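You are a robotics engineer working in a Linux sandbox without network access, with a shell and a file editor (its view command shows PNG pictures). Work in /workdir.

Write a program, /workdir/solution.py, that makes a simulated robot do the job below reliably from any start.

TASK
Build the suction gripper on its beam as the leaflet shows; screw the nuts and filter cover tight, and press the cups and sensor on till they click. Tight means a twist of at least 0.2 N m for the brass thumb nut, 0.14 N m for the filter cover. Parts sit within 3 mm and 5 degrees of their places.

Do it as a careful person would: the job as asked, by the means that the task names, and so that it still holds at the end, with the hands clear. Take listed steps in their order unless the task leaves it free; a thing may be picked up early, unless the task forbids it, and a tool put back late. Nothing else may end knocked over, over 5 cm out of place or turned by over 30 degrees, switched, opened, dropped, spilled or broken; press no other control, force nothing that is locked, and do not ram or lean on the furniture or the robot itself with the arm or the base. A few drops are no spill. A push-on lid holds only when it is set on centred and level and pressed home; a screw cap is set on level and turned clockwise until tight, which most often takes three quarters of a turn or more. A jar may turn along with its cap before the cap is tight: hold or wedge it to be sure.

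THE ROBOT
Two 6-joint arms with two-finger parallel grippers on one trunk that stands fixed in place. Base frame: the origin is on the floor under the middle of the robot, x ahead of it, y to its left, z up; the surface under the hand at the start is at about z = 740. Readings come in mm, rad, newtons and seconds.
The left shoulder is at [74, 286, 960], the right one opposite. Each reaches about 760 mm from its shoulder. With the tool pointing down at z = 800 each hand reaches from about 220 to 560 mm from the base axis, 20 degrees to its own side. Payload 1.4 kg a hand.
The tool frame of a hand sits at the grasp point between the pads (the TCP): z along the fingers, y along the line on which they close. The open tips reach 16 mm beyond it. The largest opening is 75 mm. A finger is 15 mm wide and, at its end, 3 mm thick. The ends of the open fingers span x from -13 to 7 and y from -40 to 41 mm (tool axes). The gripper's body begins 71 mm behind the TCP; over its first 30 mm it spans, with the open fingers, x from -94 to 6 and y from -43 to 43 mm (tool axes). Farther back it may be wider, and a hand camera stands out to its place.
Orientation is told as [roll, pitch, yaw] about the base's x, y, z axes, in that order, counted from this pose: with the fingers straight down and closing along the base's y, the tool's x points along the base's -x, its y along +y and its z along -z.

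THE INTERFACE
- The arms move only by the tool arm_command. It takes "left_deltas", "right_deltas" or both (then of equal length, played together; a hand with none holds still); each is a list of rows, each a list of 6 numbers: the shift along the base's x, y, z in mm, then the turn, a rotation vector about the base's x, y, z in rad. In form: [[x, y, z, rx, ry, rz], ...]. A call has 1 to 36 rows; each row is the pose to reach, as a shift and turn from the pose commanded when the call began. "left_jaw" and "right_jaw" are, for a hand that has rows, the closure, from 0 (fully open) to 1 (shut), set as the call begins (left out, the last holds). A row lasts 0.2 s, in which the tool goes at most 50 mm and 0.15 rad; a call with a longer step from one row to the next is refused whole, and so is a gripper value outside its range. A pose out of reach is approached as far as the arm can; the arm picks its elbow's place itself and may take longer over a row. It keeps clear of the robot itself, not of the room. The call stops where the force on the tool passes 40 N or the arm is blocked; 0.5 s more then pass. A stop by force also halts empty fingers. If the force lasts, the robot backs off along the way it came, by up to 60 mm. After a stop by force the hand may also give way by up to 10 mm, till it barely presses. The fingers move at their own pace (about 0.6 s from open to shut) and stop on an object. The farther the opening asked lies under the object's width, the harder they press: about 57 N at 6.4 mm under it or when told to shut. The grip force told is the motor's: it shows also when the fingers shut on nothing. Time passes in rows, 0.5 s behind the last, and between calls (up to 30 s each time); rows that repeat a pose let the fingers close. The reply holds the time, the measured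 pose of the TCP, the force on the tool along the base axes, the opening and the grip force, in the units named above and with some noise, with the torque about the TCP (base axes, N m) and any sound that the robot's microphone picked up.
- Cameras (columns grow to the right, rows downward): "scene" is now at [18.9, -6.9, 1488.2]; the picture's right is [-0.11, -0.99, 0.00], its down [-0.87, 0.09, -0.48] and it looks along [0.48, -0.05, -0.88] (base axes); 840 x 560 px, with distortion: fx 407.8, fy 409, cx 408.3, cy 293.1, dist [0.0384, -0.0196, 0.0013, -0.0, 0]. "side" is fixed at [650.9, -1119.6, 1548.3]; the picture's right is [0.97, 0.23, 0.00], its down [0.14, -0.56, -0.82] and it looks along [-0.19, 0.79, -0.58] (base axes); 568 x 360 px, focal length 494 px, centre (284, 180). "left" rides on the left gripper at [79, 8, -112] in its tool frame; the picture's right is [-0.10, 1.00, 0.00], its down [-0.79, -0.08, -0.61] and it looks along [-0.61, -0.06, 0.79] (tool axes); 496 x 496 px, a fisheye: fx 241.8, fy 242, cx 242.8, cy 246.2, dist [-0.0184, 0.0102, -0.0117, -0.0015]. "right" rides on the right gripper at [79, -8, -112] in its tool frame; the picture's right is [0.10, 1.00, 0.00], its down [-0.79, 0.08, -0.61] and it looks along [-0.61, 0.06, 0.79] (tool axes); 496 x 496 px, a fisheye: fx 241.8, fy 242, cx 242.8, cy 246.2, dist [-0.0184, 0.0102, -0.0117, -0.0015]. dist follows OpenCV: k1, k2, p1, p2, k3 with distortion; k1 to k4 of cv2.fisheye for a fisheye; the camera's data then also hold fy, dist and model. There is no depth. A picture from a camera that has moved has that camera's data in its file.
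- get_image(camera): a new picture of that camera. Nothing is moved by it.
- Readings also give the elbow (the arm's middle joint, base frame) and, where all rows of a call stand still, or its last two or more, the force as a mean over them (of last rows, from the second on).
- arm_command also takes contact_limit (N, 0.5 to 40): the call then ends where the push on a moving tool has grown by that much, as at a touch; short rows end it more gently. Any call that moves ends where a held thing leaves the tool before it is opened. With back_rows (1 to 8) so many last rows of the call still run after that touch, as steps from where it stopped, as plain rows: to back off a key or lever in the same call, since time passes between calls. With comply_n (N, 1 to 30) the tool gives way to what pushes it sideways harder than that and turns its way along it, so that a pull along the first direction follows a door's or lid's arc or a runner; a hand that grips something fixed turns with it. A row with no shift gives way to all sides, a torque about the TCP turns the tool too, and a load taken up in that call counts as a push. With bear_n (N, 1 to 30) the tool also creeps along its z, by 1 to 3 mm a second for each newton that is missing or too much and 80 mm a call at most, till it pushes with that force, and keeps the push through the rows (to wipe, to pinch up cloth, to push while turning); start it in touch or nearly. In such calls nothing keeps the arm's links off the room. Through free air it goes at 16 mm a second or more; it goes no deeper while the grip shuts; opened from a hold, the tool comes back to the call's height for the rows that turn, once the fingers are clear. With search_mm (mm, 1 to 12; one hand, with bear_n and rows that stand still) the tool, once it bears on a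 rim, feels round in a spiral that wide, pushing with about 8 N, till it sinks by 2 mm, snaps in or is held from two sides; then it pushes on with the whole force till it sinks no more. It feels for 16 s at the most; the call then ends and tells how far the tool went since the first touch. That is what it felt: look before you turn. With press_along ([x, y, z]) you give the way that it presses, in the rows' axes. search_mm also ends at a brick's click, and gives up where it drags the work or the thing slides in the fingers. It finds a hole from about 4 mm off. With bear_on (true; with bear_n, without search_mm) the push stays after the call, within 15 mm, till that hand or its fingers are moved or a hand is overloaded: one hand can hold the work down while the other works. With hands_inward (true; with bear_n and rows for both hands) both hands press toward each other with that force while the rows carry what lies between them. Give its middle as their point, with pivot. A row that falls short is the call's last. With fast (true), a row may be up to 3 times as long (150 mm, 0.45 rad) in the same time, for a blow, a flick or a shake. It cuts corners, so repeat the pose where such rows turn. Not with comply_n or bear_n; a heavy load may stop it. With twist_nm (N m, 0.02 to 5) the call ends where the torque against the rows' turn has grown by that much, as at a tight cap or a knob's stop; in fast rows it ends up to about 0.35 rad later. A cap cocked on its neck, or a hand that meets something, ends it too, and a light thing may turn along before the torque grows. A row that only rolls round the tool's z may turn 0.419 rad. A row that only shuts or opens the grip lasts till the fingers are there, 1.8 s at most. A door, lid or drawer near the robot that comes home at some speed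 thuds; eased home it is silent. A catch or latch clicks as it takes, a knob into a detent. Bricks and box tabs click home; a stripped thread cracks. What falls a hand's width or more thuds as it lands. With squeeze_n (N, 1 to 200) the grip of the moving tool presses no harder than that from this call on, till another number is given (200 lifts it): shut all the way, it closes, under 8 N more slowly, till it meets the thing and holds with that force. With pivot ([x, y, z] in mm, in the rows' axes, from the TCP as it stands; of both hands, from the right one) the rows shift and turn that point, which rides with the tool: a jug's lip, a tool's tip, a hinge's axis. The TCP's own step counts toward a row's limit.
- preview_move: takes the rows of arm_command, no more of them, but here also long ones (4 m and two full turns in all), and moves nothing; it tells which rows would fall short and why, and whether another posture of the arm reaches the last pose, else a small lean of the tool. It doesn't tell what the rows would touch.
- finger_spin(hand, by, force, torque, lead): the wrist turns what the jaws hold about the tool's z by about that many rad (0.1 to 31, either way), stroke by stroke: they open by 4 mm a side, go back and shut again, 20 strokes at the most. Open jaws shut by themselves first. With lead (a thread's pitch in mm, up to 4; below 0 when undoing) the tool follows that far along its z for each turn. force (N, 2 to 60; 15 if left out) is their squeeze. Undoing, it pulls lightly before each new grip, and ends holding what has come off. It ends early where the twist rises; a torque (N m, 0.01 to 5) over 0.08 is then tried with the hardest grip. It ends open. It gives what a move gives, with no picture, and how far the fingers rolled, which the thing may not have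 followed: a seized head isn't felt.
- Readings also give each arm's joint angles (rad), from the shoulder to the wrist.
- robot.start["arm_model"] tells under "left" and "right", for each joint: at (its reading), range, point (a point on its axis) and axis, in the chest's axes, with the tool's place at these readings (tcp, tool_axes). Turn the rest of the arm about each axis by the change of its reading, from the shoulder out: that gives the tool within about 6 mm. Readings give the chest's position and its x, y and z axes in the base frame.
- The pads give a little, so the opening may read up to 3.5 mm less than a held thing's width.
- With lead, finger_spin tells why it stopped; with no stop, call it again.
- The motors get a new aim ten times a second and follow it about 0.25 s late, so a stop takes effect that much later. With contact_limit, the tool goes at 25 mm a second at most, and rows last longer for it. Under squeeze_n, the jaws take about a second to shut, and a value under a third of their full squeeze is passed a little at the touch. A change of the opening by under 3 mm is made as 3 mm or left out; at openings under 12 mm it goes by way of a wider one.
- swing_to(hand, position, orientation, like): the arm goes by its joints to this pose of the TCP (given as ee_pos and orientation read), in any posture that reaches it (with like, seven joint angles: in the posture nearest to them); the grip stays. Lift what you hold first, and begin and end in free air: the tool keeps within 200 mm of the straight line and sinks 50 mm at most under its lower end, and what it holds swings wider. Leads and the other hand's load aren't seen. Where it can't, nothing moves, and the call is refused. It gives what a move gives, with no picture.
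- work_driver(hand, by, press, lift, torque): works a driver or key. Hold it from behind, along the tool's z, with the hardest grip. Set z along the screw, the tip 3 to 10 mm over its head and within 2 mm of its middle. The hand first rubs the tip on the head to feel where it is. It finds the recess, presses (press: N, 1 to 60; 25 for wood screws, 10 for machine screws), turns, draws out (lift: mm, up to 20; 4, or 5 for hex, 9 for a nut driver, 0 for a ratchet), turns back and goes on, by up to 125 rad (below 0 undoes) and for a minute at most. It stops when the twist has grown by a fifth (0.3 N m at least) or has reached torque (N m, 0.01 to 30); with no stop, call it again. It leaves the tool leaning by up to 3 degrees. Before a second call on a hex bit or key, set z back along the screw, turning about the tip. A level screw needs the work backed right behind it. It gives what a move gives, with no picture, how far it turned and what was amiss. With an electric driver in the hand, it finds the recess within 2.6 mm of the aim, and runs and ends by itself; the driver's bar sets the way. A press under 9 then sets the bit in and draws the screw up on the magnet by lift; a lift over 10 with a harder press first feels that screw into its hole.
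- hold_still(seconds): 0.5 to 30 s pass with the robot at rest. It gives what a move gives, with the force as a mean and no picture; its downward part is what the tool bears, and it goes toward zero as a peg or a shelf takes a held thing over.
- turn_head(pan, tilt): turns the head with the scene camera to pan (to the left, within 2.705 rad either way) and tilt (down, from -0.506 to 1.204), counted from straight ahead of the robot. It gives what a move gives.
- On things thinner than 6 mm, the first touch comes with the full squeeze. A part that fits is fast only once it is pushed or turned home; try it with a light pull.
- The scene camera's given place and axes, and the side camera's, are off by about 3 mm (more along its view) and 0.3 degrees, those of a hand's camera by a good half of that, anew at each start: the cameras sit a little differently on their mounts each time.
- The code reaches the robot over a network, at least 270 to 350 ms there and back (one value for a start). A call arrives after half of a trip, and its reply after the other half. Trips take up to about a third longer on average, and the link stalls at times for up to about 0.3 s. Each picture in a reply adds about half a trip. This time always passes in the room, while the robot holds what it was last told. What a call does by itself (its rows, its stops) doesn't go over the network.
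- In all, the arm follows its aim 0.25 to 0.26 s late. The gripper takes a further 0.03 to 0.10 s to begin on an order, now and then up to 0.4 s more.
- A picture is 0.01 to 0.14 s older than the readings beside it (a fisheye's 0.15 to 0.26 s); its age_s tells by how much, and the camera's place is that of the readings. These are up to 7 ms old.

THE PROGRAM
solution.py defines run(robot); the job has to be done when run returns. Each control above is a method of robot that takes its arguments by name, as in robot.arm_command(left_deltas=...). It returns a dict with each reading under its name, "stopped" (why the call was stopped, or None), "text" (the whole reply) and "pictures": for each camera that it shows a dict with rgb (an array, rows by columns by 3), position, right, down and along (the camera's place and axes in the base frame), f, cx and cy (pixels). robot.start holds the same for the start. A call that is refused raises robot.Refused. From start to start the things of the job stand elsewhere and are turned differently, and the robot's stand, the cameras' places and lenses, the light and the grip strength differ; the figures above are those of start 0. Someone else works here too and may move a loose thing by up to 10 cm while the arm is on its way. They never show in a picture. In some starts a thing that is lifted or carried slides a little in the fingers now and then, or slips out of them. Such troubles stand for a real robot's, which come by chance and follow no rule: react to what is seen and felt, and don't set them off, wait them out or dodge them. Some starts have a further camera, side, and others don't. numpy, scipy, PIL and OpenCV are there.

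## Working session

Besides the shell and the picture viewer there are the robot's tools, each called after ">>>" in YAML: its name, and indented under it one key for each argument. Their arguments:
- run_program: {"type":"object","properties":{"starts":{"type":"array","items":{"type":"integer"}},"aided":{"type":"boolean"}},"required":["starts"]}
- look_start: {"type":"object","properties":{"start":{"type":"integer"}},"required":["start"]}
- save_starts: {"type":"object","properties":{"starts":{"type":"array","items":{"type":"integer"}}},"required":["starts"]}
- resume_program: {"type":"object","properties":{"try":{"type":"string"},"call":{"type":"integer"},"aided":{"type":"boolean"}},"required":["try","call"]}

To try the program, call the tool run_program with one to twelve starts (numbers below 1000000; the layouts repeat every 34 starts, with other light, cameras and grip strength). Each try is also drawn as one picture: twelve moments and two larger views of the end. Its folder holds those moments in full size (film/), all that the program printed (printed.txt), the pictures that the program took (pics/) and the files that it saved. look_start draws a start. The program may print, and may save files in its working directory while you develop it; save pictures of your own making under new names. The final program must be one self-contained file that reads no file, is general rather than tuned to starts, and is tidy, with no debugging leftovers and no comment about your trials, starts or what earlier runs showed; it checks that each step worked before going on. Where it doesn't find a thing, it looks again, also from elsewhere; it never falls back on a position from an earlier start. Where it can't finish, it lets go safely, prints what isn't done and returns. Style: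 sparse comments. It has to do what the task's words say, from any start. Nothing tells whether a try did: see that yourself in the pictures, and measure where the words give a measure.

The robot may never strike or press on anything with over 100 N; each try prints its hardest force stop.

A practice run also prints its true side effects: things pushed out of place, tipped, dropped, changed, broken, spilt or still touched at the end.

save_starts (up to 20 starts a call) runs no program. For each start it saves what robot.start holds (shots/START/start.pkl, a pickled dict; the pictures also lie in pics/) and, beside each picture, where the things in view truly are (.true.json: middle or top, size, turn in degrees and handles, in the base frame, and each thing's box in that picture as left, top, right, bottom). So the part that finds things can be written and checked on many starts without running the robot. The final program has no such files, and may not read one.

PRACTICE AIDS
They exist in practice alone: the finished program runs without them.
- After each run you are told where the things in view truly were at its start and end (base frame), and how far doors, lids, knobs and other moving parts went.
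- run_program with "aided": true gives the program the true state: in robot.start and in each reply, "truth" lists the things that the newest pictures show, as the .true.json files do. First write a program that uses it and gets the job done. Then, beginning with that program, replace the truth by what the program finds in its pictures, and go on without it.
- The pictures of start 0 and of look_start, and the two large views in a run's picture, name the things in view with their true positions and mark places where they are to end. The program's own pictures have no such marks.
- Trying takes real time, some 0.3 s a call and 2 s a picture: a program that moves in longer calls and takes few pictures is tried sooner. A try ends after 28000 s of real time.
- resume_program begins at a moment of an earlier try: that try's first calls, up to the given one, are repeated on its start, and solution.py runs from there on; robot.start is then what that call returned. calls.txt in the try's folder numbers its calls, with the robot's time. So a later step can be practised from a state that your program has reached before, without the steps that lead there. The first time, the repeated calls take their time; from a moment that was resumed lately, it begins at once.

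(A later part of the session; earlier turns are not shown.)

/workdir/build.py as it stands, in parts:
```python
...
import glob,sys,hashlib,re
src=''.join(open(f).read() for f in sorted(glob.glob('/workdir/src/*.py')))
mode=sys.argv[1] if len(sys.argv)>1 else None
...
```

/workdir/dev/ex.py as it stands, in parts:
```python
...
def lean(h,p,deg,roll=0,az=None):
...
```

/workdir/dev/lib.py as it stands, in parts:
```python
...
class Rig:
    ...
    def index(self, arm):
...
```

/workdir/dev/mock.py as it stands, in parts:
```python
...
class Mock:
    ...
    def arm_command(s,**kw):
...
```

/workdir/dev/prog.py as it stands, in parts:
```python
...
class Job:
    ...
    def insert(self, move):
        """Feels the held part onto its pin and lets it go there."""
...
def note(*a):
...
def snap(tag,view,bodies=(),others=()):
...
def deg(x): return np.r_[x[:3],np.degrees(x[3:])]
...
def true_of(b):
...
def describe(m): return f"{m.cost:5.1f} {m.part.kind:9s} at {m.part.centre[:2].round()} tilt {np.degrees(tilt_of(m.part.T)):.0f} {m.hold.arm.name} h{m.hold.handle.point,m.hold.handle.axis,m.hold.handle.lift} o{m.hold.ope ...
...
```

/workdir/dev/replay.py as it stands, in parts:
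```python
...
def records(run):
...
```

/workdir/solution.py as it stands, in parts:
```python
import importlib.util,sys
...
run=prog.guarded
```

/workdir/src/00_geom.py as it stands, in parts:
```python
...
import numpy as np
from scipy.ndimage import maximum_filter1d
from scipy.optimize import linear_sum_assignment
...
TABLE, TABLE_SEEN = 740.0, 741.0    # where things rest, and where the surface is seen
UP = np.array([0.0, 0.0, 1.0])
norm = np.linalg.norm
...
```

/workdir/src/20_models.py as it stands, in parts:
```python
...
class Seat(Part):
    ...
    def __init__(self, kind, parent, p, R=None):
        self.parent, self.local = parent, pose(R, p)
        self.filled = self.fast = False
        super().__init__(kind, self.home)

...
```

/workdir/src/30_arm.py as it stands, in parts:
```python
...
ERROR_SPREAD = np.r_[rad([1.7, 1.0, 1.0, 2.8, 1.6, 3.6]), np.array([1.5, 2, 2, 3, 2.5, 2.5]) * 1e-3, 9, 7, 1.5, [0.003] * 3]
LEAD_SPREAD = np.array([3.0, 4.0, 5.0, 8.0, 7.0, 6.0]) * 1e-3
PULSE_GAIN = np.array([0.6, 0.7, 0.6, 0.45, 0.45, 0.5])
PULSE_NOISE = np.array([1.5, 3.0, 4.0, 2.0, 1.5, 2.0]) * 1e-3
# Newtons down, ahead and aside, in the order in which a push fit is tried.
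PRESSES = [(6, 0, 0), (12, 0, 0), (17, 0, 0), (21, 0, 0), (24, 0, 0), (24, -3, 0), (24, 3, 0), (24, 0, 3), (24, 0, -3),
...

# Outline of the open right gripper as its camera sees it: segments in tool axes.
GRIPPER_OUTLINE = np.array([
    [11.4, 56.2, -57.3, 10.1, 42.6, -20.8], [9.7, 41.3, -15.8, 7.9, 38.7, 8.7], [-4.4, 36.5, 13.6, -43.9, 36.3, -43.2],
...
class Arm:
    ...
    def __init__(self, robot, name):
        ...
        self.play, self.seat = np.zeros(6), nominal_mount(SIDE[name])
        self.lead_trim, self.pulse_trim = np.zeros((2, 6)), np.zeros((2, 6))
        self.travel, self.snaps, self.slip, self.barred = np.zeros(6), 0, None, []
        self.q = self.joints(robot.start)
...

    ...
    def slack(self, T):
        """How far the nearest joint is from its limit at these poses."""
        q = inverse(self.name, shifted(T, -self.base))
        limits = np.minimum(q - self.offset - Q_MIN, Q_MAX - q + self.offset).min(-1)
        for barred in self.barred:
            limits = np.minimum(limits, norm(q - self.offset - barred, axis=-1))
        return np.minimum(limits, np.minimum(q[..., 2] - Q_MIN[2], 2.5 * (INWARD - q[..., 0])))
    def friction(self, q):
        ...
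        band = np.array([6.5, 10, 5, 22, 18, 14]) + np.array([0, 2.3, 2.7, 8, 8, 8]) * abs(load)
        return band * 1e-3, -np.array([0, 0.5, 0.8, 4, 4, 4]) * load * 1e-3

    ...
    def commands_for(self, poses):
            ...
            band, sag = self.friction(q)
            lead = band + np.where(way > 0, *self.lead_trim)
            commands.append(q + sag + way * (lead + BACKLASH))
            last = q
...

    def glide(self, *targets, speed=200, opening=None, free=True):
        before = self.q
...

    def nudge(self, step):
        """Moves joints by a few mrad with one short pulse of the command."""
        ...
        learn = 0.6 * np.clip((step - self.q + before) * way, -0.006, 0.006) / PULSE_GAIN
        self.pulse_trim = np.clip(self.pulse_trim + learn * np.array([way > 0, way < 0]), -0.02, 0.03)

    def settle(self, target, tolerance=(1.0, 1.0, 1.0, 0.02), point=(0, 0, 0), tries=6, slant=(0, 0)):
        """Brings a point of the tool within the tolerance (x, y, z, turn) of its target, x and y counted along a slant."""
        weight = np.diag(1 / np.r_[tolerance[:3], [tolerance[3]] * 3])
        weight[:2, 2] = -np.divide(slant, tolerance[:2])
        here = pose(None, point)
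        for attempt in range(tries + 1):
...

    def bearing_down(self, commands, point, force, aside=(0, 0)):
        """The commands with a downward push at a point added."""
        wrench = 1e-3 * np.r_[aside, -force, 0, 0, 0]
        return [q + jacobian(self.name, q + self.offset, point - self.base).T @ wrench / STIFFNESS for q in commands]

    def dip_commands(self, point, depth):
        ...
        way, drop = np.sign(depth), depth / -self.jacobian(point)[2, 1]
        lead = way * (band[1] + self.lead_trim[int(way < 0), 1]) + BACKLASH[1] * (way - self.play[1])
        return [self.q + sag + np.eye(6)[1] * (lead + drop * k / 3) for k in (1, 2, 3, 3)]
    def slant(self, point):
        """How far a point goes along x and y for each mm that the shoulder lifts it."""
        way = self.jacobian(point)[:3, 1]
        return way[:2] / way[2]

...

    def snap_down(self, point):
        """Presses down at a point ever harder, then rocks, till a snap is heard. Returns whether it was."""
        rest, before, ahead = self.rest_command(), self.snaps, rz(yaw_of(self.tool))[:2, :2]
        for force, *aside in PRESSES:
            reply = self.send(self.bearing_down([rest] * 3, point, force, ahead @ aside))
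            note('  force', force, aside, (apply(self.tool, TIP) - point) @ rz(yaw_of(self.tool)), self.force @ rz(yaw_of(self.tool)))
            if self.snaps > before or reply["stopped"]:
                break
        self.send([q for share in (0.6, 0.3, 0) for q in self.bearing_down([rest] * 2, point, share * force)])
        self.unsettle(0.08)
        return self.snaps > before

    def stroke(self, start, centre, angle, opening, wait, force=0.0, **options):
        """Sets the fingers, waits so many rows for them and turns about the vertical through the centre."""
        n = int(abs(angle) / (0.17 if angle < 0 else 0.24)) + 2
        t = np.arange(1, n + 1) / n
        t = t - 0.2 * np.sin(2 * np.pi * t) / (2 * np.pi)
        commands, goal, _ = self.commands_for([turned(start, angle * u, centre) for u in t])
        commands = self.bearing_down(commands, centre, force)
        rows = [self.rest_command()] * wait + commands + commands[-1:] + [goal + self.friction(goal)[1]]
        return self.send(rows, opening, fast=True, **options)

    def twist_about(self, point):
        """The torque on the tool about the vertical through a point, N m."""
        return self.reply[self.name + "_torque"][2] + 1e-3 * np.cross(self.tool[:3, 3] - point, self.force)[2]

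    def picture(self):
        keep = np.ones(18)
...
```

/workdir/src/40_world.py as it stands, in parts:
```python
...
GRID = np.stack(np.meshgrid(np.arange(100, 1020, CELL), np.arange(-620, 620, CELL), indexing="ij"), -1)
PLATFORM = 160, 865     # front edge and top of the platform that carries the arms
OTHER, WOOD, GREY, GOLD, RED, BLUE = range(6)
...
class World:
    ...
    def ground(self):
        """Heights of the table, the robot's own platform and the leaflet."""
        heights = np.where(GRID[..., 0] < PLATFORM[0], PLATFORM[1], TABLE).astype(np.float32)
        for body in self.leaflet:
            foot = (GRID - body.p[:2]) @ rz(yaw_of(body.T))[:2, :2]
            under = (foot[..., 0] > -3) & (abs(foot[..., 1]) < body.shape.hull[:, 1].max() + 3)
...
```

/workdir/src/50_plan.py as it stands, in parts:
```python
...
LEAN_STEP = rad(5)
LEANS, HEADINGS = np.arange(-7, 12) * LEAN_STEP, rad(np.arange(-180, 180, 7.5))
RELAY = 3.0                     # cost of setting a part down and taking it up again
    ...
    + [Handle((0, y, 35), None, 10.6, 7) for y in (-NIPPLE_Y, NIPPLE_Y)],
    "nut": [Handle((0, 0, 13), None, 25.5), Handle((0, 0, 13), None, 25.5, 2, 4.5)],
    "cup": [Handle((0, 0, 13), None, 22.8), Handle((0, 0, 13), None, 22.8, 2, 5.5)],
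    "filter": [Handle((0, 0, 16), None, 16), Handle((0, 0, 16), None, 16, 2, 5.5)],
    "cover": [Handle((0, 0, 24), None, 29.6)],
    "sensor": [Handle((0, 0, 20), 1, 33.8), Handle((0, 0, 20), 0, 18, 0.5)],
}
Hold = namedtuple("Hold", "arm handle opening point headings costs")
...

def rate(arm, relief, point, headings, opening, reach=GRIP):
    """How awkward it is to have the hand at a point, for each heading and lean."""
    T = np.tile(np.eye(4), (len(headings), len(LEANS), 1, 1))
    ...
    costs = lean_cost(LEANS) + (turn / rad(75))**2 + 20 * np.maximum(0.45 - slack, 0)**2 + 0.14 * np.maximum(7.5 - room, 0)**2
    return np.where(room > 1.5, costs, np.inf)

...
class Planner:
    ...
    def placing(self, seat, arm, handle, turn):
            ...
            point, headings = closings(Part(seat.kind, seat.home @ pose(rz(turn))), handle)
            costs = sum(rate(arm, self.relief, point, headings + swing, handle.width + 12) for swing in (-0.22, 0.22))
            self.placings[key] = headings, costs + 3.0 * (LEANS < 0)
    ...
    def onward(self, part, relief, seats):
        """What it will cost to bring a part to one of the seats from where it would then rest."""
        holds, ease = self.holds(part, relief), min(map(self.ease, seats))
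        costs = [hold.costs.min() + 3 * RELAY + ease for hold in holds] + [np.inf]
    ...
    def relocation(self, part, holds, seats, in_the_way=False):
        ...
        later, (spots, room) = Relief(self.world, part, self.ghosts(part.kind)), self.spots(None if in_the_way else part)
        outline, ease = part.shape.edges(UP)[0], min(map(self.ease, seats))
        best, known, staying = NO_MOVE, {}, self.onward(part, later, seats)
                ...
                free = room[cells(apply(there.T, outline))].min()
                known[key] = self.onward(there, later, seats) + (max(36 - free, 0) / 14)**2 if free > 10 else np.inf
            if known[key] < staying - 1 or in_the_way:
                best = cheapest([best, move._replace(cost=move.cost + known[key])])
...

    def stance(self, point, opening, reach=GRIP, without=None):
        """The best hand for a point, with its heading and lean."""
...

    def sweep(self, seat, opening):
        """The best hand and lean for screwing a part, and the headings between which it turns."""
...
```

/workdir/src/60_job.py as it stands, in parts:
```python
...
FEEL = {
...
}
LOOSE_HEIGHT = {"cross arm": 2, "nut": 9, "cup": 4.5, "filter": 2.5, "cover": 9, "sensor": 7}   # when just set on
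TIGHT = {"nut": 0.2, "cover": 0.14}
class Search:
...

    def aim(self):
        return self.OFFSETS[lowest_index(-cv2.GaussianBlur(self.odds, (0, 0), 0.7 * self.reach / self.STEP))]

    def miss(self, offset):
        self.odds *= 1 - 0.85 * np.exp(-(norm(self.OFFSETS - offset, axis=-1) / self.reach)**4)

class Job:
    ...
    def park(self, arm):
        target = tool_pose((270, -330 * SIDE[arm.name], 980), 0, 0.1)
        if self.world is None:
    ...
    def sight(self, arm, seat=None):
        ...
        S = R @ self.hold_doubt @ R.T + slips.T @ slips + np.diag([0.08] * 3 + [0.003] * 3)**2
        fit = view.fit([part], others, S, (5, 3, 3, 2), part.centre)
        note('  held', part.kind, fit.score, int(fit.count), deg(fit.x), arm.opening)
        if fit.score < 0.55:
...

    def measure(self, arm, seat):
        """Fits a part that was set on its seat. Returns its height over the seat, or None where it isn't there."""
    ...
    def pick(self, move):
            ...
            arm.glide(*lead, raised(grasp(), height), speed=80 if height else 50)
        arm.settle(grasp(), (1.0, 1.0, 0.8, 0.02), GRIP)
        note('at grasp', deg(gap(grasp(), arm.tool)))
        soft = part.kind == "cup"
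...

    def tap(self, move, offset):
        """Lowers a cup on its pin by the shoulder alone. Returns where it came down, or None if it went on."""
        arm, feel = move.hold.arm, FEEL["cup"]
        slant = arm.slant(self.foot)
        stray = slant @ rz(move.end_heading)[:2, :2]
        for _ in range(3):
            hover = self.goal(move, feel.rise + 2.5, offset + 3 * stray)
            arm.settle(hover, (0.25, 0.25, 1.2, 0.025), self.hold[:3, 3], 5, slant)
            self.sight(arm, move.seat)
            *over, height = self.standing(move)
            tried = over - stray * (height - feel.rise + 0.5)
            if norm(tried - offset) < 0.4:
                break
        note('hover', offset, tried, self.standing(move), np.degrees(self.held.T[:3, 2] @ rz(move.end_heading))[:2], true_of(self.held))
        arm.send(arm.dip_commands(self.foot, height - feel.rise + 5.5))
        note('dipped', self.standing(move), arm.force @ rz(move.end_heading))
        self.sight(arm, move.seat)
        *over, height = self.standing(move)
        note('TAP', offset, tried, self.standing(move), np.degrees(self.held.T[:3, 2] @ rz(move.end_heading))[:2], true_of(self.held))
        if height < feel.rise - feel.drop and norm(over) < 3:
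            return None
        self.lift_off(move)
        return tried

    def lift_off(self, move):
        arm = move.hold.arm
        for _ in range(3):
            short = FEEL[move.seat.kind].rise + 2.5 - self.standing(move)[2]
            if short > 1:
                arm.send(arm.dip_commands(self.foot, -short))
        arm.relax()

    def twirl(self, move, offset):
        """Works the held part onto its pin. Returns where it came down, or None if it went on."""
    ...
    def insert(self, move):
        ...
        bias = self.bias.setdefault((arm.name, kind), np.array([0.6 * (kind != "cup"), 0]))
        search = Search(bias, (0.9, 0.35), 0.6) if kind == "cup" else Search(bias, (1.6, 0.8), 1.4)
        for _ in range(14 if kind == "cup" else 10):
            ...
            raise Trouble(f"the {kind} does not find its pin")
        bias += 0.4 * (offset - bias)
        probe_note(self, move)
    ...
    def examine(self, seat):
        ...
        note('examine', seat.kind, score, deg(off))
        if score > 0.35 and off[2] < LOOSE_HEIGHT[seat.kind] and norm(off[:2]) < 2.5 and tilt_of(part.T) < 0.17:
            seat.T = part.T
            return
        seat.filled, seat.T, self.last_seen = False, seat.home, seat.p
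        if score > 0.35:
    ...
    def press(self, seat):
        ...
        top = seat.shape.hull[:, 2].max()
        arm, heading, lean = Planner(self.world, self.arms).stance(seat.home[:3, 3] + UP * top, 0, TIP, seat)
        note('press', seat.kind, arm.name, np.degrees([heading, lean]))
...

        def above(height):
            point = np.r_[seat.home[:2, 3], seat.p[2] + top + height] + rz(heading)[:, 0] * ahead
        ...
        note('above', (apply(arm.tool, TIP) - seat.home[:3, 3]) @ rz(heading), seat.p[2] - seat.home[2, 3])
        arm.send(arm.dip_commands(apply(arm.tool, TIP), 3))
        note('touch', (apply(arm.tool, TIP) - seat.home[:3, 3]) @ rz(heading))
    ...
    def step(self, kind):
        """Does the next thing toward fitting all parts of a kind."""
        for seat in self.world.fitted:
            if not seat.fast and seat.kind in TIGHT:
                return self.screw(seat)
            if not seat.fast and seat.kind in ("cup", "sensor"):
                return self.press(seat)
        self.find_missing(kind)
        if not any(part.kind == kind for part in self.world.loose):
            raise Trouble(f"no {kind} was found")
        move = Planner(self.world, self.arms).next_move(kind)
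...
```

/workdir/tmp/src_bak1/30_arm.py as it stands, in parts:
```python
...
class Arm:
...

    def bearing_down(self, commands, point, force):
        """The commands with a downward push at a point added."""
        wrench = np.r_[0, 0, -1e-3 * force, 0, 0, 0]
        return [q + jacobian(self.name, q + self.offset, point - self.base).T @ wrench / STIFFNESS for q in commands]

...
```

```bash
cd /workdir; cp -r src tmp/src_bak2; cat > tmp/e1.py <<'E'
import re
def sub(path, old, new, n=1):
    s=open(path).read()
    assert s.count(old)>=1, (path, old)
    assert n==0 or s.count(old)==n, (path, old, s.count(old))
    open(path,'w').write(s.replace(old,new))
def between(path, a, b, new):
    s=open(path).read();i=s.index(a);j=s.index(b,i)
    open(path,'w').write(s[:i]+new+s[j:])
A,W,P,J,M,V,G=('/workdir/src/'+f for f in('30_arm.py','40_world.py','50_plan.py','60_job.py','20_models.py','10_vision.py','00_geom.py'))
E
cat > tmp/e2.py <<'E'
from e1 import *
between(A,"# Newtons down, ahead","\n# Outline of the open","PRESS = 26.0                                                # N, for a push fit\nPARK = np.array([270.0, 330, 980])                          # of the left hand\n")
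sub(A,"LEAD_SPREAD = np.array([3.0, 4.0, 5.0, 8.0, 7.0, 6.0]) * 1e-3","LEAD_SPREAD = np.array([2.1, 2.8, 3.5, 5.6, 5.0, 4.2]) * 1e-3")
sub(A,"        self.lead_trim, self.pulse_trim = np.zeros((2, 6)), np.zeros((2, 6))\n","        self.band_trim, self.sag_trim, self.pulse_trim = np.zeros(6), np.zeros(6), np.zeros((2, 6))\n")
sub(A,"        return band * 1e-3, -np.array([0, 0.5, 0.8, 4, 4, 4]) * load * 1e-3","        return band * 1e-3, self.sag_trim - np.array([0, 0.5, 0.8, 4, 4, 4]) * load * 1e-3")
sub(A,"""            lead = band + np.where(way > 0, *self.lead_trim)
            commands.append(q + sag + way * (lead + BACKLASH))""","""            commands.append(q + sag + way * (band + self.band_trim + BACKLASH))""")
sub(A,"(band[1] + self.lead_trim[int(way < 0), 1])","(band[1] + self.band_trim[1])")
sub(A,'''        """How far the nearest joint is from its limit at these poses."""
''','''        """How far the nearest joint is from its limit at these poses, or the hand from the parked one."""
''')
sub(A,"""        for barred in self.barred:
""","""        limits = np.minimum(limits, norm(T[..., :2, 3] - PARK[:2] * [1, SIDE[self.name]], axis=-1) / 200 - 0.8)
        for barred in self.barred:
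""")
between(A,"    def glide(self","    def nudge(",'''    def glide(self, *targets, speed=200, opening=None, free=True, again=True):
        before = self.q
        commands, goal, way = self.commands_for(self.route(targets, speed))
        stretched = goal[2] < 0.62     # a nearly straight elbow follows late
        reply = self.send(commands + commands[-1:] * (2 + 3 * stretched) + [goal + self.friction(goal)[1]] * (1 + stretched), opening)
        if reply["stopped"] or (free and self.force[2] > 12):
            raise Trouble(f"the {self.name} hand met something")
        if free and not self.learn(goal, way * (abs(goal - before) > 0.02) * (abs(way) > 0.9)) and again:
            self.glide(targets[-1], speed=60, again=False)

    def learn(self, goal, way):
        """Kalman update of the commanded pose and the friction from where the joints came to rest. False if far off."""
        turn = np.eye(6)
        turn[3:, 3:] = R = self.aim[:3, :3]
        H = np.c_[np.linalg.solve(jacobian(self.name, self.q), turn), -np.diag(way), -np.eye(6)]
        P = self.lead_doubt + np.diag(np.r_[np.zeros(6), LEAD_SPREAD, LEAD_SPREAD] * 0.15)**2
        miss, noise = self.q - goal, np.where(way == 0, 0.1, 0.7 * LEAD_SPREAD)
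        near = (abs(miss) < self.friction(goal)[0] + 0.025 + 0.1 * max(0.9 - goal[2], 0)).all()
        if not near:
            note('  aim lost', 1e3 * miss, way, self.force)
            P[:6, :6] += np.diag(np.repeat([20, 0.08], 3))**2
            noise = np.minimum(noise, self.friction(goal)[0])
        S = H @ P @ H.T + np.diag(noise)**2
        limit = 3 * np.sqrt(np.diag(S))
        K = P @ H.T @ np.linalg.inv(S)
        x, self.lead_doubt = K @ np.clip(miss, -limit, limit), P - K @ H @ P
        self.aim = pose(R @ expm(x[3:6]), self.aim[:3, 3] + x[:3])
        self.band_trim, self.sag_trim = self.band_trim + x[6:12], self.sag_trim + x[12:]
        return near

''')
sub(A,"""        self.pulse_trim = np.clip(self.pulse_trim + learn * np.array([way > 0, way < 0]), -0.02, 0.03)
""","""        self.pulse_trim = np.clip(self.pulse_trim + learn * np.array([way > 0, way < 0]), -0.02, 0.03)
        self.sag_trim = self.sag_trim - 0.8 * np.clip(self.q - before, -0.006, 0.006) * (way == 0)
""")
sub(A,'''        """Brings a point of the tool within the tolerance (x, y, z, turn) of its target, x and y counted along a slant."""
        weight = np.diag(1 / np.r_[tolerance[:3], [tolerance[3]] * 3])
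        weight[:2, 2] = -np.divide(slant, tolerance[:2])
''','''        """Brings a point of the tool within the tolerance (ahead, aside, up, turn) of its target, on a slant through it."""
        weight = np.diag(1 / np.r_[tolerance[:3], [tolerance[3]] * 3])
        weight[:2, 2] = -np.divide(slant, tolerance[:2])
        weight[:3, :3] = weight[:3, :3] @ rz(-yaw_of(target))
''')
sub(A,'''    def bearing_down(self, commands, point, force, aside=(0, 0)):
        """The commands with a downward push at a point added."""
        wrench = 1e-3 * np.r_[aside, -force, 0, 0, 0]
        return [q + jacobian(self.name, q + self.offset, point - self.base).T @ wrench / STIFFNESS for q in commands]
''','''    def bearing_down(self, commands, point, force):
        """The commands with a downward push at a point added."""
        return [q - 1e-3 * force * jacobian(self.name, q + self.offset, point - self.base)[2] / STIFFNESS for q in commands]
''')
sub(A,'''        """How far a point goes along x and y for each mm that the shoulder lifts it."""
        way = self.jacobian(point)[:3, 1]
''','''        """How far a point goes ahead and aside for each mm that the shoulder lifts it."""
        way = self.jacobian(point)[:3, 1] @ rz(yaw_of(self.tool))
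''')
between(A,"    def snap_down(","    def stroke(",'''    def snap_down(self, point):
        """Presses down at a point ever harder, till a snap is heard. Returns whether it was."""
        rest, before, deltas = self.rest_command(), self.snaps, self.name + "_deltas"
        give = gap(forward(self.name, rest), forward(self.name, self.bearing_down([rest], point, 10)[0]))[:3] / 10
        # Rows may lie only some 100 mm beyond the tool; the robot's own bearing adds the rest.
        for force in np.linspace(0, min(PRESS, 98 / norm(give)), 6)[1:]:
            reply = self.send(self.bearing_down([rest] * 3, point, force))
            note('  force', force, (apply(self.tool, TIP) - point) @ rz(yaw_of(self.tool)), self.force @ rz(yaw_of(self.tool)))
            if self.snaps > before or reply["stopped"]:
                break
        way, bearings = unit(give), 0
        while self.snaps == before and not reply["stopped"] and bearings < 3:
            reply = self.robot.arm_command(**{deltas: [[0] * 6] * 12}, bear_n=-PRESS * way[2], press_along=way.tolist())
            self.take(reply)
            note('  bear', (apply(self.tool, TIP) - point) @ rz(yaw_of(self.tool)), self.force @ rz(yaw_of(self.tool)))
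            bearings += 1
        if bearings and not reply["stopped"]:
            # A stop at a touch takes the push off.
            self.take(self.robot.arm_command(**{deltas: [[*(k * way), 0, 0, 0] for k in (5, 10, 15, 20)]}, contact_limit=0.5))
        if bearings:
            self.reset_aim(6.0, -self.load / STIFFNESS * (not self.reply["stopped"]))
        elif not reply["stopped"]:
            self.send([q for share in (0.6, 0.3, 0) for q in self.bearing_down([rest] * 2, point, share * force)])
        self.unsettle(0.08)
        return self.snaps > before

''')

sub(W,"PLATFORM = 160, 865 ","PLATFORM = 163, 865 ")
sub(W,"""TABLE).astype(np.float32)
        for body in self.leaflet:""","""TABLE).astype(np.float32)
        heights[GRID[..., 0] < 108] = 1000
        for body in self.leaflet:""")

sub(P,"np.arange(-7, 12) * LEAN_STEP","np.arange(-7, 14) * LEAN_STEP")
sub(P,'''    "nut": [Handle((0, 0, 13), None, 25.5), Handle((0, 0, 13), None, 25.5, 2, 4.5)],
    "cup": [Handle((0, 0, 13), None, 22.8), Handle((0, 0, 13), None, 22.8, 2, 5.5)],
    "filter": [Handle((0, 0, 16), None, 16), Handle((0, 0, 16), None, 16, 2, 5.5)],
    "cover": [Handle((0, 0, 24), None, 29.6)],
    "sensor": [Handle((0, 0, 20), 1, 33.8), Handle((0, 0, 20), 0, 18, 0.5)],
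''','''    "nut": [Handle((0, 0, 13), None, 25.5), Handle((0, 0, 13), None, 25.5, 2, 4.5), Handle((0, 0, 7), 2, 13.9, 5)],
    "cup": [Handle((0, 0, 13), None, 22.8), Handle((0, 0, 13), None, 22.8, 2, 5.5), Handle((0, 0, 11.5), 2, 23, 5)],
    "filter": [Handle((0, 0, 16), None, 16), Handle((0, 0, 16), None, 16, 2, 5.5), Handle((0, 0, 11), 2, 22, 4)],
    "cover": [Handle((0, 0, 24), None, 29.6), Handle((0, 0, 17.7), 2, 35.4, 4)],
    "sensor": [Handle((0, 0, 20), 1, 33.8), Handle((0, 0, 20), 0, 18, 0.5), Handle((0, 0, 15), 2, 29.8, 3)],
''')
sub(P,'''def rate(arm, relief, point, headings, opening, reach=GRIP):
    """How awkward it is to have the hand at a point, for each heading and lean."""''','''def rate(arm, relief, point, headings, opening, reach=GRIP, fine=False):
    """How awkward it is to have the hand at a point, for each heading and lean; fine work wants a bent elbow."""''')
sub(P,"""    return np.where(room > 1.5, costs, np.inf)""","""    if fine:
        costs = costs + 12 * np.maximum(1.1 - inverse(arm.name, T)[..., 2], 0)**2
    return np.where(room > 1.5, costs, np.inf)""")
sub(P,"""            costs = sum(rate(arm, self.relief, point, headings + swing, handle.width + 12) for swing in (-0.22, 0.22))""",
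"""            costs = sum(rate(arm, self.relief, point, headings + swing, handle.width + 12, fine=True) for swing in (-0.22, 0.22))""")
sub(P,"""        outline, ease = part.shape.edges(UP)[0], min(map(self.ease, seats))""","""        outline, ease = part.shape.edges(UP)[0], min([*map(self.ease, seats), 50])""")
sub(P,"""                known[key] = self.onward(there, later, seats) + (max(36 - free, 0) / 14)**2 if free > 10 else np.inf""",
"""                known[key] = min(self.onward(there, later, seats), 99) + (max(36 - free, 0) / 14)**2 if free > 10 else np.inf""")
sub(P,"""            if known[key] < staying - 1 or in_the_way:""","""            if known[key] < min(staying, 99) - 1 or in_the_way:""")
sub(P,"""        holds, ease = self.holds(part, relief), min(map(self.ease, seats))""","""        holds, ease = self.holds(part, relief), min([*map(self.ease, seats), 50])""")
between(P,"    def stance(","    def sweep(",'''    def stance(self, point, seat):
        """The best hand for pressing at a point, with its heading and lean."""
        relief = Relief(self.world, seat)
        tables = [rate(arm, relief, point, HEADINGS, 0, TIP, True) + 6 * np.maximum(rad(30) - LEANS, 0) for arm in self.arms]
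        n, i, k = lowest_index(np.array(tables))
        if not np.isfinite(tables[n][i, k]):
            raise Trouble(f"no room to press the {seat.kind}")
        return self.arms[n], HEADINGS[i], LEANS[k]

''')

sub(J,"tool_pose((270, -330 * SIDE[arm.name], 980), 0, 0.1)","tool_pose(PARK * [1, -SIDE[arm.name], 1], 0, 0.1)")
sub(J,'''    def aim(self):
        return self.OFFSETS[lowest_index(-cv2.GaussianBlur(self.odds, (0, 0), 0.7 * self.reach / self.STEP))]

    def miss(self, offset):
        self.odds *= 1 - 0.85 * np.exp(-(norm(self.OFFSETS - offset, axis=-1) / self.reach)**4)''','''    def aim(self):
        return self.OFFSETS[lowest_index(-gaussian_filter(self.odds, 0.7 * np.array(self.reach) / self.STEP))]

    def miss(self, offset):
        self.odds *= 1 - 0.8 * np.exp(-norm((self.OFFSETS - offset) / self.reach, axis=-1)**4)''')
sub(G,"from scipy.ndimage import maximum_filter1d","from scipy.ndimage import gaussian_filter, maximum_filter1d")
sub(J,"Search(bias, (0.9, 0.35), 0.6) if kind == \"cup\" else Search(bias, (1.6, 0.8), 1.4)","Search(bias, (0.9, 0.35), (1.0, 0.45)) if kind == \"cup\" else Search(bias, (1.6, 0.8), (1.4, 1.4))")
sub(J,"bias += 0.4 * (offset - bias)","bias += 0.3 * (offset - bias)")
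between(J,"        fit = view.fit([part], others, S, (5, 3, 3, 2), part.centre)\n        note('  held'","    def measure(",'''        # A cup's size in the picture tells its range poorly, and shows it too far when seen from the side.
        ray = np.r_[unit(part.centre - view.eye), 0, 0, 0] * (part.kind == "cup")
        blur, too_far = 3.0**2 * np.outer(ray, ray), ray * np.interp(-ray[2], [0.36, 0.54, 0.7], [3.3, 2.2, 0.3])
        fit = view.fit([part], others, S + blur, (5, 3, 3, 2), part.centre)
        note('  held', part.kind, fit.score, int(fit.count), deg(fit.x), arm.opening, 'range', ray @ (fit.x - too_far), ray[2])
        if fit.score < 0.55:
            wide = S + np.diag([1.5] * 3 + [0.02] * 3)**2 + (slips.T * [20, 1, 200]) @ slips
            starts = [np.r_[0, 0, dz, turn * across] for dz in (0, -4, 4) for turn in (0, -0.15, 0.15)]
            slid = max((view.fit([part], others, wide + blur, (10, 7, 5, 3, 3, 2), part.centre, x) for x in starts),
                       key=lambda f: f.score)
            note('  slid?', slid.score, int(slid.count), deg(slid.x))
            if slid.score > max(fit.score + 0.15, 0.45):
                fit, S = slid, wide
        snap('held', view, [part.moved(fit.D)], others)
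        if self.world.absent(view, part, fit):
            self.held, self.last_seen = None, part.centre if arm.slip is None else arm.slip
            raise Trouble(f"the {part.kind} is not in the fingers")
        if fit.score > 0.25:
            W = np.linalg.inv(S + blur)
            part.T = twist(S @ W @ (fit.x - too_far), part.centre) @ part.T
            S = S - S @ (W - W @ np.linalg.solve(fit.info + W, W)) @ S
        self.hold, self.hold_doubt, arm.slip = inv(arm.tool) @ part.T, R.T @ S @ R, None
        if seat is not None and seat.kind == "cup":
            pin, ray = Body(PIN, pose(None, seat.home[:3, 3])), unit(seat.home[:3, 3] - view.eye)
            pin_fit = max((view.fit([pin], [part], [1.0] * 3 + [1e-4] * 3, (4, 3, 3), start=np.r_[side * across, 0, 0, 0])
                           for side in (0, -1.5, 1.5)), key=lambda f: f.score)
            note('  pin', pin_fit.score, int(pin_fit.count), pin_fit.x[:3] @ rz(yaw_of(arm.tool)))
            if pin_fit.score > 0.55 and pin_fit.count > 8:
                seat.T = shifted(seat.home, pin_fit.x[:3] - ray * (ray @ pin_fit.x[:3]))

    def touch(self, arm, error):
        """Corrects the hold from a touch that shows the held part to be so much higher than it was thought."""
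        up = np.r_[arm.tool[2, :3], 0, 0, 0]
        gain = self.hold_doubt @ up / (up @ self.hold_doubt @ up + 0.5**2)
        self.hold = twist(gain * error, apply(self.hold, self.held.shape.centre)) @ self.hold
        self.hold_doubt = self.hold_doubt - np.outer(gain, up @ self.hold_doubt)

''')
between(J,"    def tap(self, move","    def lift_off(",'''    def tap(self, move, offset):
        """Lowers a cup on its pin by the shoulder alone. Returns where it came down, or None if it went on."""
        arm, top = move.hold.arm, FEEL["cup"].rise - 0.4
        slant = arm.slant(self.foot)
        for _ in range(4):
            hover = self.goal(move, top + 4, offset + 4 * slant)
            if abs(heading_and_lean(hover)[1] - move.end_lean) > rad(11):
                raise Trouble("the cup has turned in the fingers")
            arm.settle(hover, (0.45, 0.18, 2.0, 0.035), self.hold[:3, 3], 4, slant)
            self.sight(arm, move.seat)
            *over, height = self.standing(move)
            tried = over - slant * (height - top)
            if (abs(tried - offset) < (0.65, 0.27)).all():
                break
        note('hover', offset, tried, self.standing(move), np.degrees(self.held.T[:3, 2] @ rz(move.end_heading))[:2], true_of(self.held))
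        for depth, limit in ((height - top + 5.5, 4.3), (5.0, 5.6)):
            arm.send(arm.dip_commands(self.foot, depth))
            self.sight(arm, move.seat)
            stand, ray = self.standing(move), (self.foot - (arm.tool @ arm.mount)[:3, 3]) @ rz(move.end_heading)
            level = stand[2] - stand[0] * ray[2] / ray[0]      # errors of range cancel in this
            note('TAP', offset, tried, stand, level, np.degrees(self.held.T[:3, 2] @ rz(move.end_heading))[:2], true_of(self.held))
            if level < limit and norm(stand[:2]) < 3:
                return None
            if level > 6.8 and stand[2] < top + 1.2:
                break
        if abs(stand[2] - top) < 2.5 and (level > 6.5 or abs(stand[0]) > 2):
            self.touch(arm, top - stand[2])
            tried = tried + (self.standing(move) - stand)[:2]
            note('touched', tried)
        self.lift_off(move)
        return tried

''')
sub(J,"short = FEEL[move.seat.kind].rise + 2.5 - self.standing(move)[2]","short = FEEL[move.seat.kind].rise + 3 - self.standing(move)[2]")
sub(J,'''        arm.settle(grasp(), (1.0, 1.0, 0.8, 0.02), GRIP)
''','''        if arm.settle(grasp(), (1.0, 1.0, 0.8, 0.02), GRIP) > 5:
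            raise Trouble(f"the hand does not get to the {part.kind}")
''')
sub(J,'''        if score > 0.35 and off[2] < LOOSE_HEIGHT[seat.kind] and norm(off[:2]) < 2.5 and tilt_of(part.T) < 0.17:
''','''        if score > 0.35 and off[2] < LOOSE_HEIGHT[seat.kind] and norm(off[:2]) < 2.5 and tilt_of(part.T) < 0.22 and seat.tries < 4:
''')
sub(J,"seat.filled, seat.T, self.last_seen = False, seat.home, seat.p","seat.filled, seat.tries, seat.T, self.last_seen = False, 0, seat.home, seat.p")
sub(M,"        self.filled = self.fast = False\n","        self.filled, self.fast, self.tries = False, False, 0\n")
sub(J,'"cup": 4.5, "filter": 2.5','"cup": 6.5, "filter": 2.5')
between(J,"        arm, heading, lean = Planner(self.world, self.arms).stance(","        def above(height)",'''        arm, heading, lean = Planner(self.world, self.arms).stance(seat.home[:3, 3] + UP * top, seat)
        note('press', seat.kind, arm.name, np.degrees([heading, lean]))
        ahead, seat.tries = (-1, 1.5, -3.5, 0)[seat.tries % 4], seat.tries + 1

''')
sub(J,"arm.send(arm.dip_commands(apply(arm.tool, TIP), 3))","arm.send(arm.dip_commands(apply(arm.tool, TIP), 6))")
sub(J,'''        """Does the next thing toward fitting all parts of a kind."""
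''','''        """Does the next thing toward fitting all parts of a kind."""
        for part in [part for part in self.world.loose if part.centre[2] > TABLE + BEAM_TOP]:
            move = Planner(self.world, self.arms).clearing(part)
            if move.part is not None:
                note('===== off the work', describe(move))
                self.pick(move)
                return self.put(move)
            self.world.loose.remove(part)
''')
E
cd tmp && python3 e2.py && cd .. && python3 build.py && grep -n "lead_trim\|PRESSES" src/*; time START=1 python3 dev/mock.py 1 2>&1 | tail -8 | cut -c1-200
```

```text
    r=getattr(s.r,name)(**kw);s.n+=1;s.t=r.get('t',s.t);s.truth=r.get('truth',s.truth)
  File "/workdir/dev/mock.py", line 31, in arm_command
    band,sag=Arm.friction(type('A',(),dict(name=h)),s.q[h]);c=inverse(h,T)-sag
             ~~~~~~~~~~~~^^^^^^^^^^^^^^^^^^^^^^^^^^^^^^^^^^
  File "/workdir/dev/prog.py", line 813, in friction
    return band * 1e-3, self.sag_trim - np.array([0, 0.5, 0.8, 4, 4, 4]) * load * 1e-3
                        ^^^^^^^^^^^^^
AttributeError: type object 'A' has no attribute 'sag_trim'
real	0m1.420s
user	0m1.313s
sys	0m0.061s
```

```bash
cd /workdir; sed -i "s/dict(name=h))/dict(name=h,sag_trim=0))/" dev/mock.py; (time START=1 python3 dev/mock.py 1 2>&1 | tail -8 | cut -c1-200) 2>&1 | tail -12; cat > tmp/f1.py <<'E'
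import sys,glob;sys.path.insert(0,'/workdir/dev')
from replay import *
out=[]
for d in glob.glob('runs/035_*')+glob.glob('runs/034_*'):
    run=d.split('/')[1]
    try:
      for i,(name,kw,r) in enumerate(records(run)):
        for h in SIDE:
            if h+'_deltas' in kw and len(kw[h+'_deltas'])>=7 and not kw.get('fast'):
                f=r.get(h+'_mean force',r[h+'_contact_force']);out.append((f[2],norm(f),r[h+'_joint angles'][3],run,i))
    except Exception as e: print(run,e)
out.sort();print(len(out));print(*out[-14:],sep='\n');print(*out[:3],sep='\n')
E
python3 tmp/f1.py
```

```text
1119 2023.2 look left 0.89 [-0.23 -0.42 -0.39 -0.15  0.08 -0.  ]
1121 2026.4 look left 0.87 [ 0.23  0.5   0.37 -0.   -0.12  0.09]
1123 2031.4 look left 0.91 [ 0.17 -0.42  0.86 -0.07 -0.18 -0.07]
1125 2034.4 look left 0.87 [-0.41 -0.12 -0.06 -0.05  0.14  0.05]
1127 2037.6 look left 0.85 [ 0.46 -0.92  0.6  -0.09 -0.22 -0.3 ]
1127 2037.6 TROUBLE Trouble('no cross arm was found')
Stopped: no cross arm was found
Not done: cross arm, cross arm, cross arm, cross arm, nut, nut, nut, nut, cup, cup, cup, cup, cup, cup, cup, cup, filter, cover, sensor

real	1m46.735s
user	1m45.730s
sys	0m1.266s
2212
(3.7, np.float64(8.847033401089883), 0.476, '035_start7', 284)
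(4.4, np.float64(4.648655719667784), 2.4, '035_start7', 308)
(4.6, np.float64(4.673328578219168), 1.143, '034_start0', 768)
(4.7, np.float64(5.033885179461288), 1.129, '034_start0', 802)
(14.2, np.float64(14.826327933780501), 2.386, '035_start7', 299)
(15.38, np.float64(15.729618558630087), 1.213, '034_start7', 206)
(18.14, np.float64(18.33642822362087), 1.215, '034_start7', 207)
(27.1, np.float64(28.355422761792852), 2.382, '035_start7', 301)
(27.2, np.float64(28.104092228712883), 2.393, '035_start7', 306)
(27.2, np.float64(28.189359694750074), 2.389, '035_start7', 304)
(28.0, np.float64(28.903287010303863), 2.386, '035_start7', 302)
(28.1, np.float64(29.20701970417386), 2.386, '035_start7', 303)
(28.4, np.float64(29.336666477294244), 2.393, '035_start7', 305)
(29.4, np.float64(30.75922625814895), 2.4, '035_start7', 307)
(-31.6, np.float64(31.73672951014329), 1.295, '034_start0', 1411)
(-21.3, np.float64(21.627297565807893), 1.525, '034_start0', 1414)
(-18.1, np.float64(19.75601174326438), 1.571, '034_start0', 1353)
```

```bash
cd /workdir; sed -i 's/free and self.force\[2\] > 12/free and self.force[2] > 9/' src/30_arm.py; python3 build.py; cat tmp/p1.py
```

```text
import sys;sys.path.insert(0,'/workdir/dev');sys.path.insert(0,'/workdir/tmp')
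from data import *
import mock
from wv import plan_view
def describe(m): return f"{m.cost:5.1f} {m.part.kind:9s} at {m.part.centre[:2].round()} tilt {np.degrees(tilt_of(m.part.T)):.0f} {m.hold.arm.name} h{m.hold.handle.point,m.hold.handle.axis,m.hold.handle.lift} o{m.hold.opening:.0f} pick({np.degrees(wrap(m.heading)):.0f},{np.degrees(m.lean):.0f}) -> {'SEAT '+str(m.seat.p[:2].round()) if m.seat else m.spot} ({np.degrees(wrap(m.end_heading)):.0f},{np.degrees(m.end_lean):.0f})"
def simulate(w,arms,verbose=True):
    n=0;t0=time.time()
    for kind in NEEDED:
        while any(not s.filled for s in w.seats if s.kind==kind):
            t=time.time();P=Planner(w,arms);m=P.next_move(kind);n+=1
            if m.part is None or n>60: print('STUCK',kind,[p.centre.round() for p in w.loose if p.kind==kind]);return
            extra=''
            if m.seat:
                m.seat.filled=True;w.loose.remove(m.part)
                if kind in('nut','cover'): a,l,h0,h1=Planner(w,arms).sweep(m.seat,HANDLES[kind][0].width+14);extra=f'sweep {a.name} {np.degrees([l,h0,h1]).round()}'
                if kind in('cup','sensor'): a,h,l=Planner(w,arms).stance(m.seat.p+UP*22,0,TIP,m.seat);extra=f'press {a.name} {np.degrees([h,l]).round()}'
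            else:
                D=grasp_pose(np.r_[m.spot,750],m.end_heading,m.end_lean)@inv(grasp_pose(m.hold.point,m.heading,m.lean));T=D@m.part.T
                if verbose: line=describe(m)
                R=T[:3,:3]
                if R[2,2]>.9: R=rz(yaw_of(T))
                else: ax=np.cross(R[:,2],UP);R=expm(-unit(ax)*np.arcsin(R[2,2]))@R
                new=w.resting(m.part.kind,R,apply(T,m.part.shape.centre)[:2]);w.loose[w.loose.index(m.part)]=new
            if verbose: print(describe(m),extra,f'{time.time()-t:.1f}s')
    print('moves',n,'time',round(time.time()-t0))
if __name__=='__main__':
  for s in eval(sys.argv[1]):
    old=pickle.load(open(f'/workdir/tmp/world{s}.pkl','rb'));w=World(old.beam);w.plates=old.plates;w.leaflet=[Body(LEAFLET,b.T) for b in old.leaflet];w.top=old.top;w.wall=GRID[w.top][:,1].max()
    w.loose=[Part(p.kind,p.T) for p in old.loose];print('=====',s,w.beam.p,w.wall)
    start=type('R',(),dict(start=pickle.load(open(f'/workdir/shots/{s}/start.pkl','rb'))))
    simulate(w,[Arm(start,h) for h in SIDE])
```

```bash
cd /workdir; ls tmp/world*.pkl; sed -i 's/stance(m.seat.p+UP\*22,0,TIP,m.seat)/stance(m.seat.p+UP*22,m.seat)/' tmp/p1.py; (python3 tmp/p1.py "[1]" > tmp/p1a.txt 2>&1 &  python3 tmp/p1.py "[2,16]" > tmp/p1b.txt 2>&1; wait); cut -c1-190 tmp/p1a.txt; grep -E "=====|STUCK|moves|Error" tmp/p1b.txt
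```

```text
tmp/world1.pkl
tmp/world11.pkl
tmp/world16.pkl
tmp/world2.pkl
tmp/world4.pkl
tmp/world7.pkl
===== 1 [593.55  32.25 740.  ] 502.5
  1.8 cross arm at [514. -26.] tilt 0 right h((0, 0, 22), 0, 0) o38 pick(91,30) -> SEAT [ 593. -106.] (-0,30)  0.5s
  1.8 cross arm at [400. 340.] tilt 0 left h((0, 0, 22), 0, 0) o38 pick(-79,25) -> SEAT [594. 171.] (-0,25)  0.4s
  9.4 cup       at [654.  22.] tilt 0 left h((0, 0, 13), None, 5.5) o39 pick(-15,40) -> [425. 305.] (0,40)  0.8s
  4.8 nut       at [667.  83.] tilt 0 left h((0, 0, 13), None, 0) o42 pick(-15,40) -> [400. 415.] (15,40)  0.7s
  2.9 cross arm at [488. 301.] tilt 0 left h((0, 0, 22), 0, 0) o38 pick(-81,35) -> SEAT [594.  78.] (-0,35)  0.3s
  4.0 cross arm at [420. 137.] tilt 0 right h((0, 0, 22), 0, 0) o38 pick(107,45) -> SEAT [593. -14.] (-0,45)  0.2s
  0.4 nut       at [400. 415.] tilt 0 left h((0, 0, 13), None, 0) o42 pick(15,25) -> SEAT [594. 171.] (-15,25) sweep left [ 30.  45. -75.] 0.2s
  1.2 nut       at [460. 438.] tilt 0 left h((0, 0, 13), None, 0) o42 pick(7,35) -> SEAT [594.  78.] (-22,35) sweep left [ 35.  30. -75.] 0.1s
  1.9 nut       at [510. 160.] tilt 0 right h((0, 0, 13), None, 0) o42 pick(45,40) -> SEAT [ 593. -106.] (22,40) sweep right [ 35.  75. -38.] 0.1s
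  4.0 nut       at [733. 348.] tilt 0 left h((0, 0, 13), None, 0) o42 pick(7,50) -> SEAT [593. -14.] (-30,50) sweep right [ 40.  68. -15.] 0.1s
  1.9 cup       at [425. 305.] tilt 0 left h((0, 0, 13), None, 0) o39 pick(0,40) -> SEAT [650. 171.] (-15,40) press left [-15.  40.] 0.4s
  2.9 cup       at [ 720. -206.] tilt 0 right h((0, 0, 13), None, 0) o39 pick(7,45) -> SEAT [ 649. -107.] (15,45) press right [15. 45.] 0.3s
  3.0 cup       at [ 522. -166.] tilt 0 left h((0, 0, 13), None, 0) o39 pick(-38,45) -> SEAT [650.  78.] (-22,45) press left [-22.  45.] 0.3s
 12.2 cup       at [ 368. -161.] tilt 83 right h((0, 0, 13), None, 0) o39 pick(14,50) -> [ 375. -330.] (0,-20)  4.6s
  4.4 cup       at [ 549. -368.] tilt 0 right h((0, 0, 13), None, 0) o39 pick(0,50) -> SEAT [650. -14.] (22,50) press right [22. 50.] 0.3s
  0.1 cup       at [360. 114.] tilt 0 left h((0, 0, 13), None, 0) o39 pick(-30,20) -> SEAT [538. 171.] (-15,20) press left [-15.  30.] 0.3s
  0.1 cup       at [ 403. -225.] tilt 0 right h((0, 0, 13), None, 0) o39 pick(15,20) -> SEAT [ 537. -106.] (22,20) press right [22. 30.] 0.2s
  0.4 cup       at [382. -86.] tilt 0 left h((0, 0, 13), None, 0) o39 pick(-75,25) -> SEAT [538.  79.] (-22,25) press left [-22.  30.] 0.1s
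  0.6 cup       at [ 374. -330.] tilt 0 right h((0, 0, 13), None, 0) o39 pick(-7,30) -> SEAT [537. -14.] (30,30) press right [30. 30.] 0.1s
  0.4 filter    at [ 487. -377.] tilt 0 right h((0, 0, 16), None, 0) o32 pick(-7,25) -> SEAT [ 593. -166.] (15,25)  0.1s
  0.4 cover     at [ 516. -212.] tilt 0 right h((0, 0, 24), None, 0) o46 pick(7,25) -> SEAT [ 593. -166.] (15,25) sweep right [ 30.  75. -45.] 0.1s
  9.5 sensor    at [ 471. -273.] tilt 90 right h((0, 0, 20), 1, 0) o50 pick(-49,-20) -> [475.  177.5] (15,55)  3.0s
  0.4 sensor    at [477. 178.] tilt 0 left h((0, 0, 20), 1, 0) o50 pick(15,25) -> SEAT [594. 230.] (-0,25) press left [-7. 30.] 0.0s
moves 23 time 13
===== 2 [596.84 -27.99 740.  ] 440.0
moves 24 time 14
===== 16 [641.15  34.37 740.  ] 500.0
STUCK cup [array([ 779., -171.,  752.]), array([ 779., -120.,  752.]), array([ 443., -362.,  752.])]
```

```bash
cd /workdir; cat > dev/x/full.py <<'E'

T0=time.time();_ck=checkpoint
def checkpoint(job,shaken):
    _ck(job,shaken)
    if time.time()-T0>85*60: note('END by time');raise Trouble('time')
E
python3 build.py dev/x/full.py; df -h /workdir | tail -1
```

```text
/dev/vda        252G   15G   68G  18% /
```

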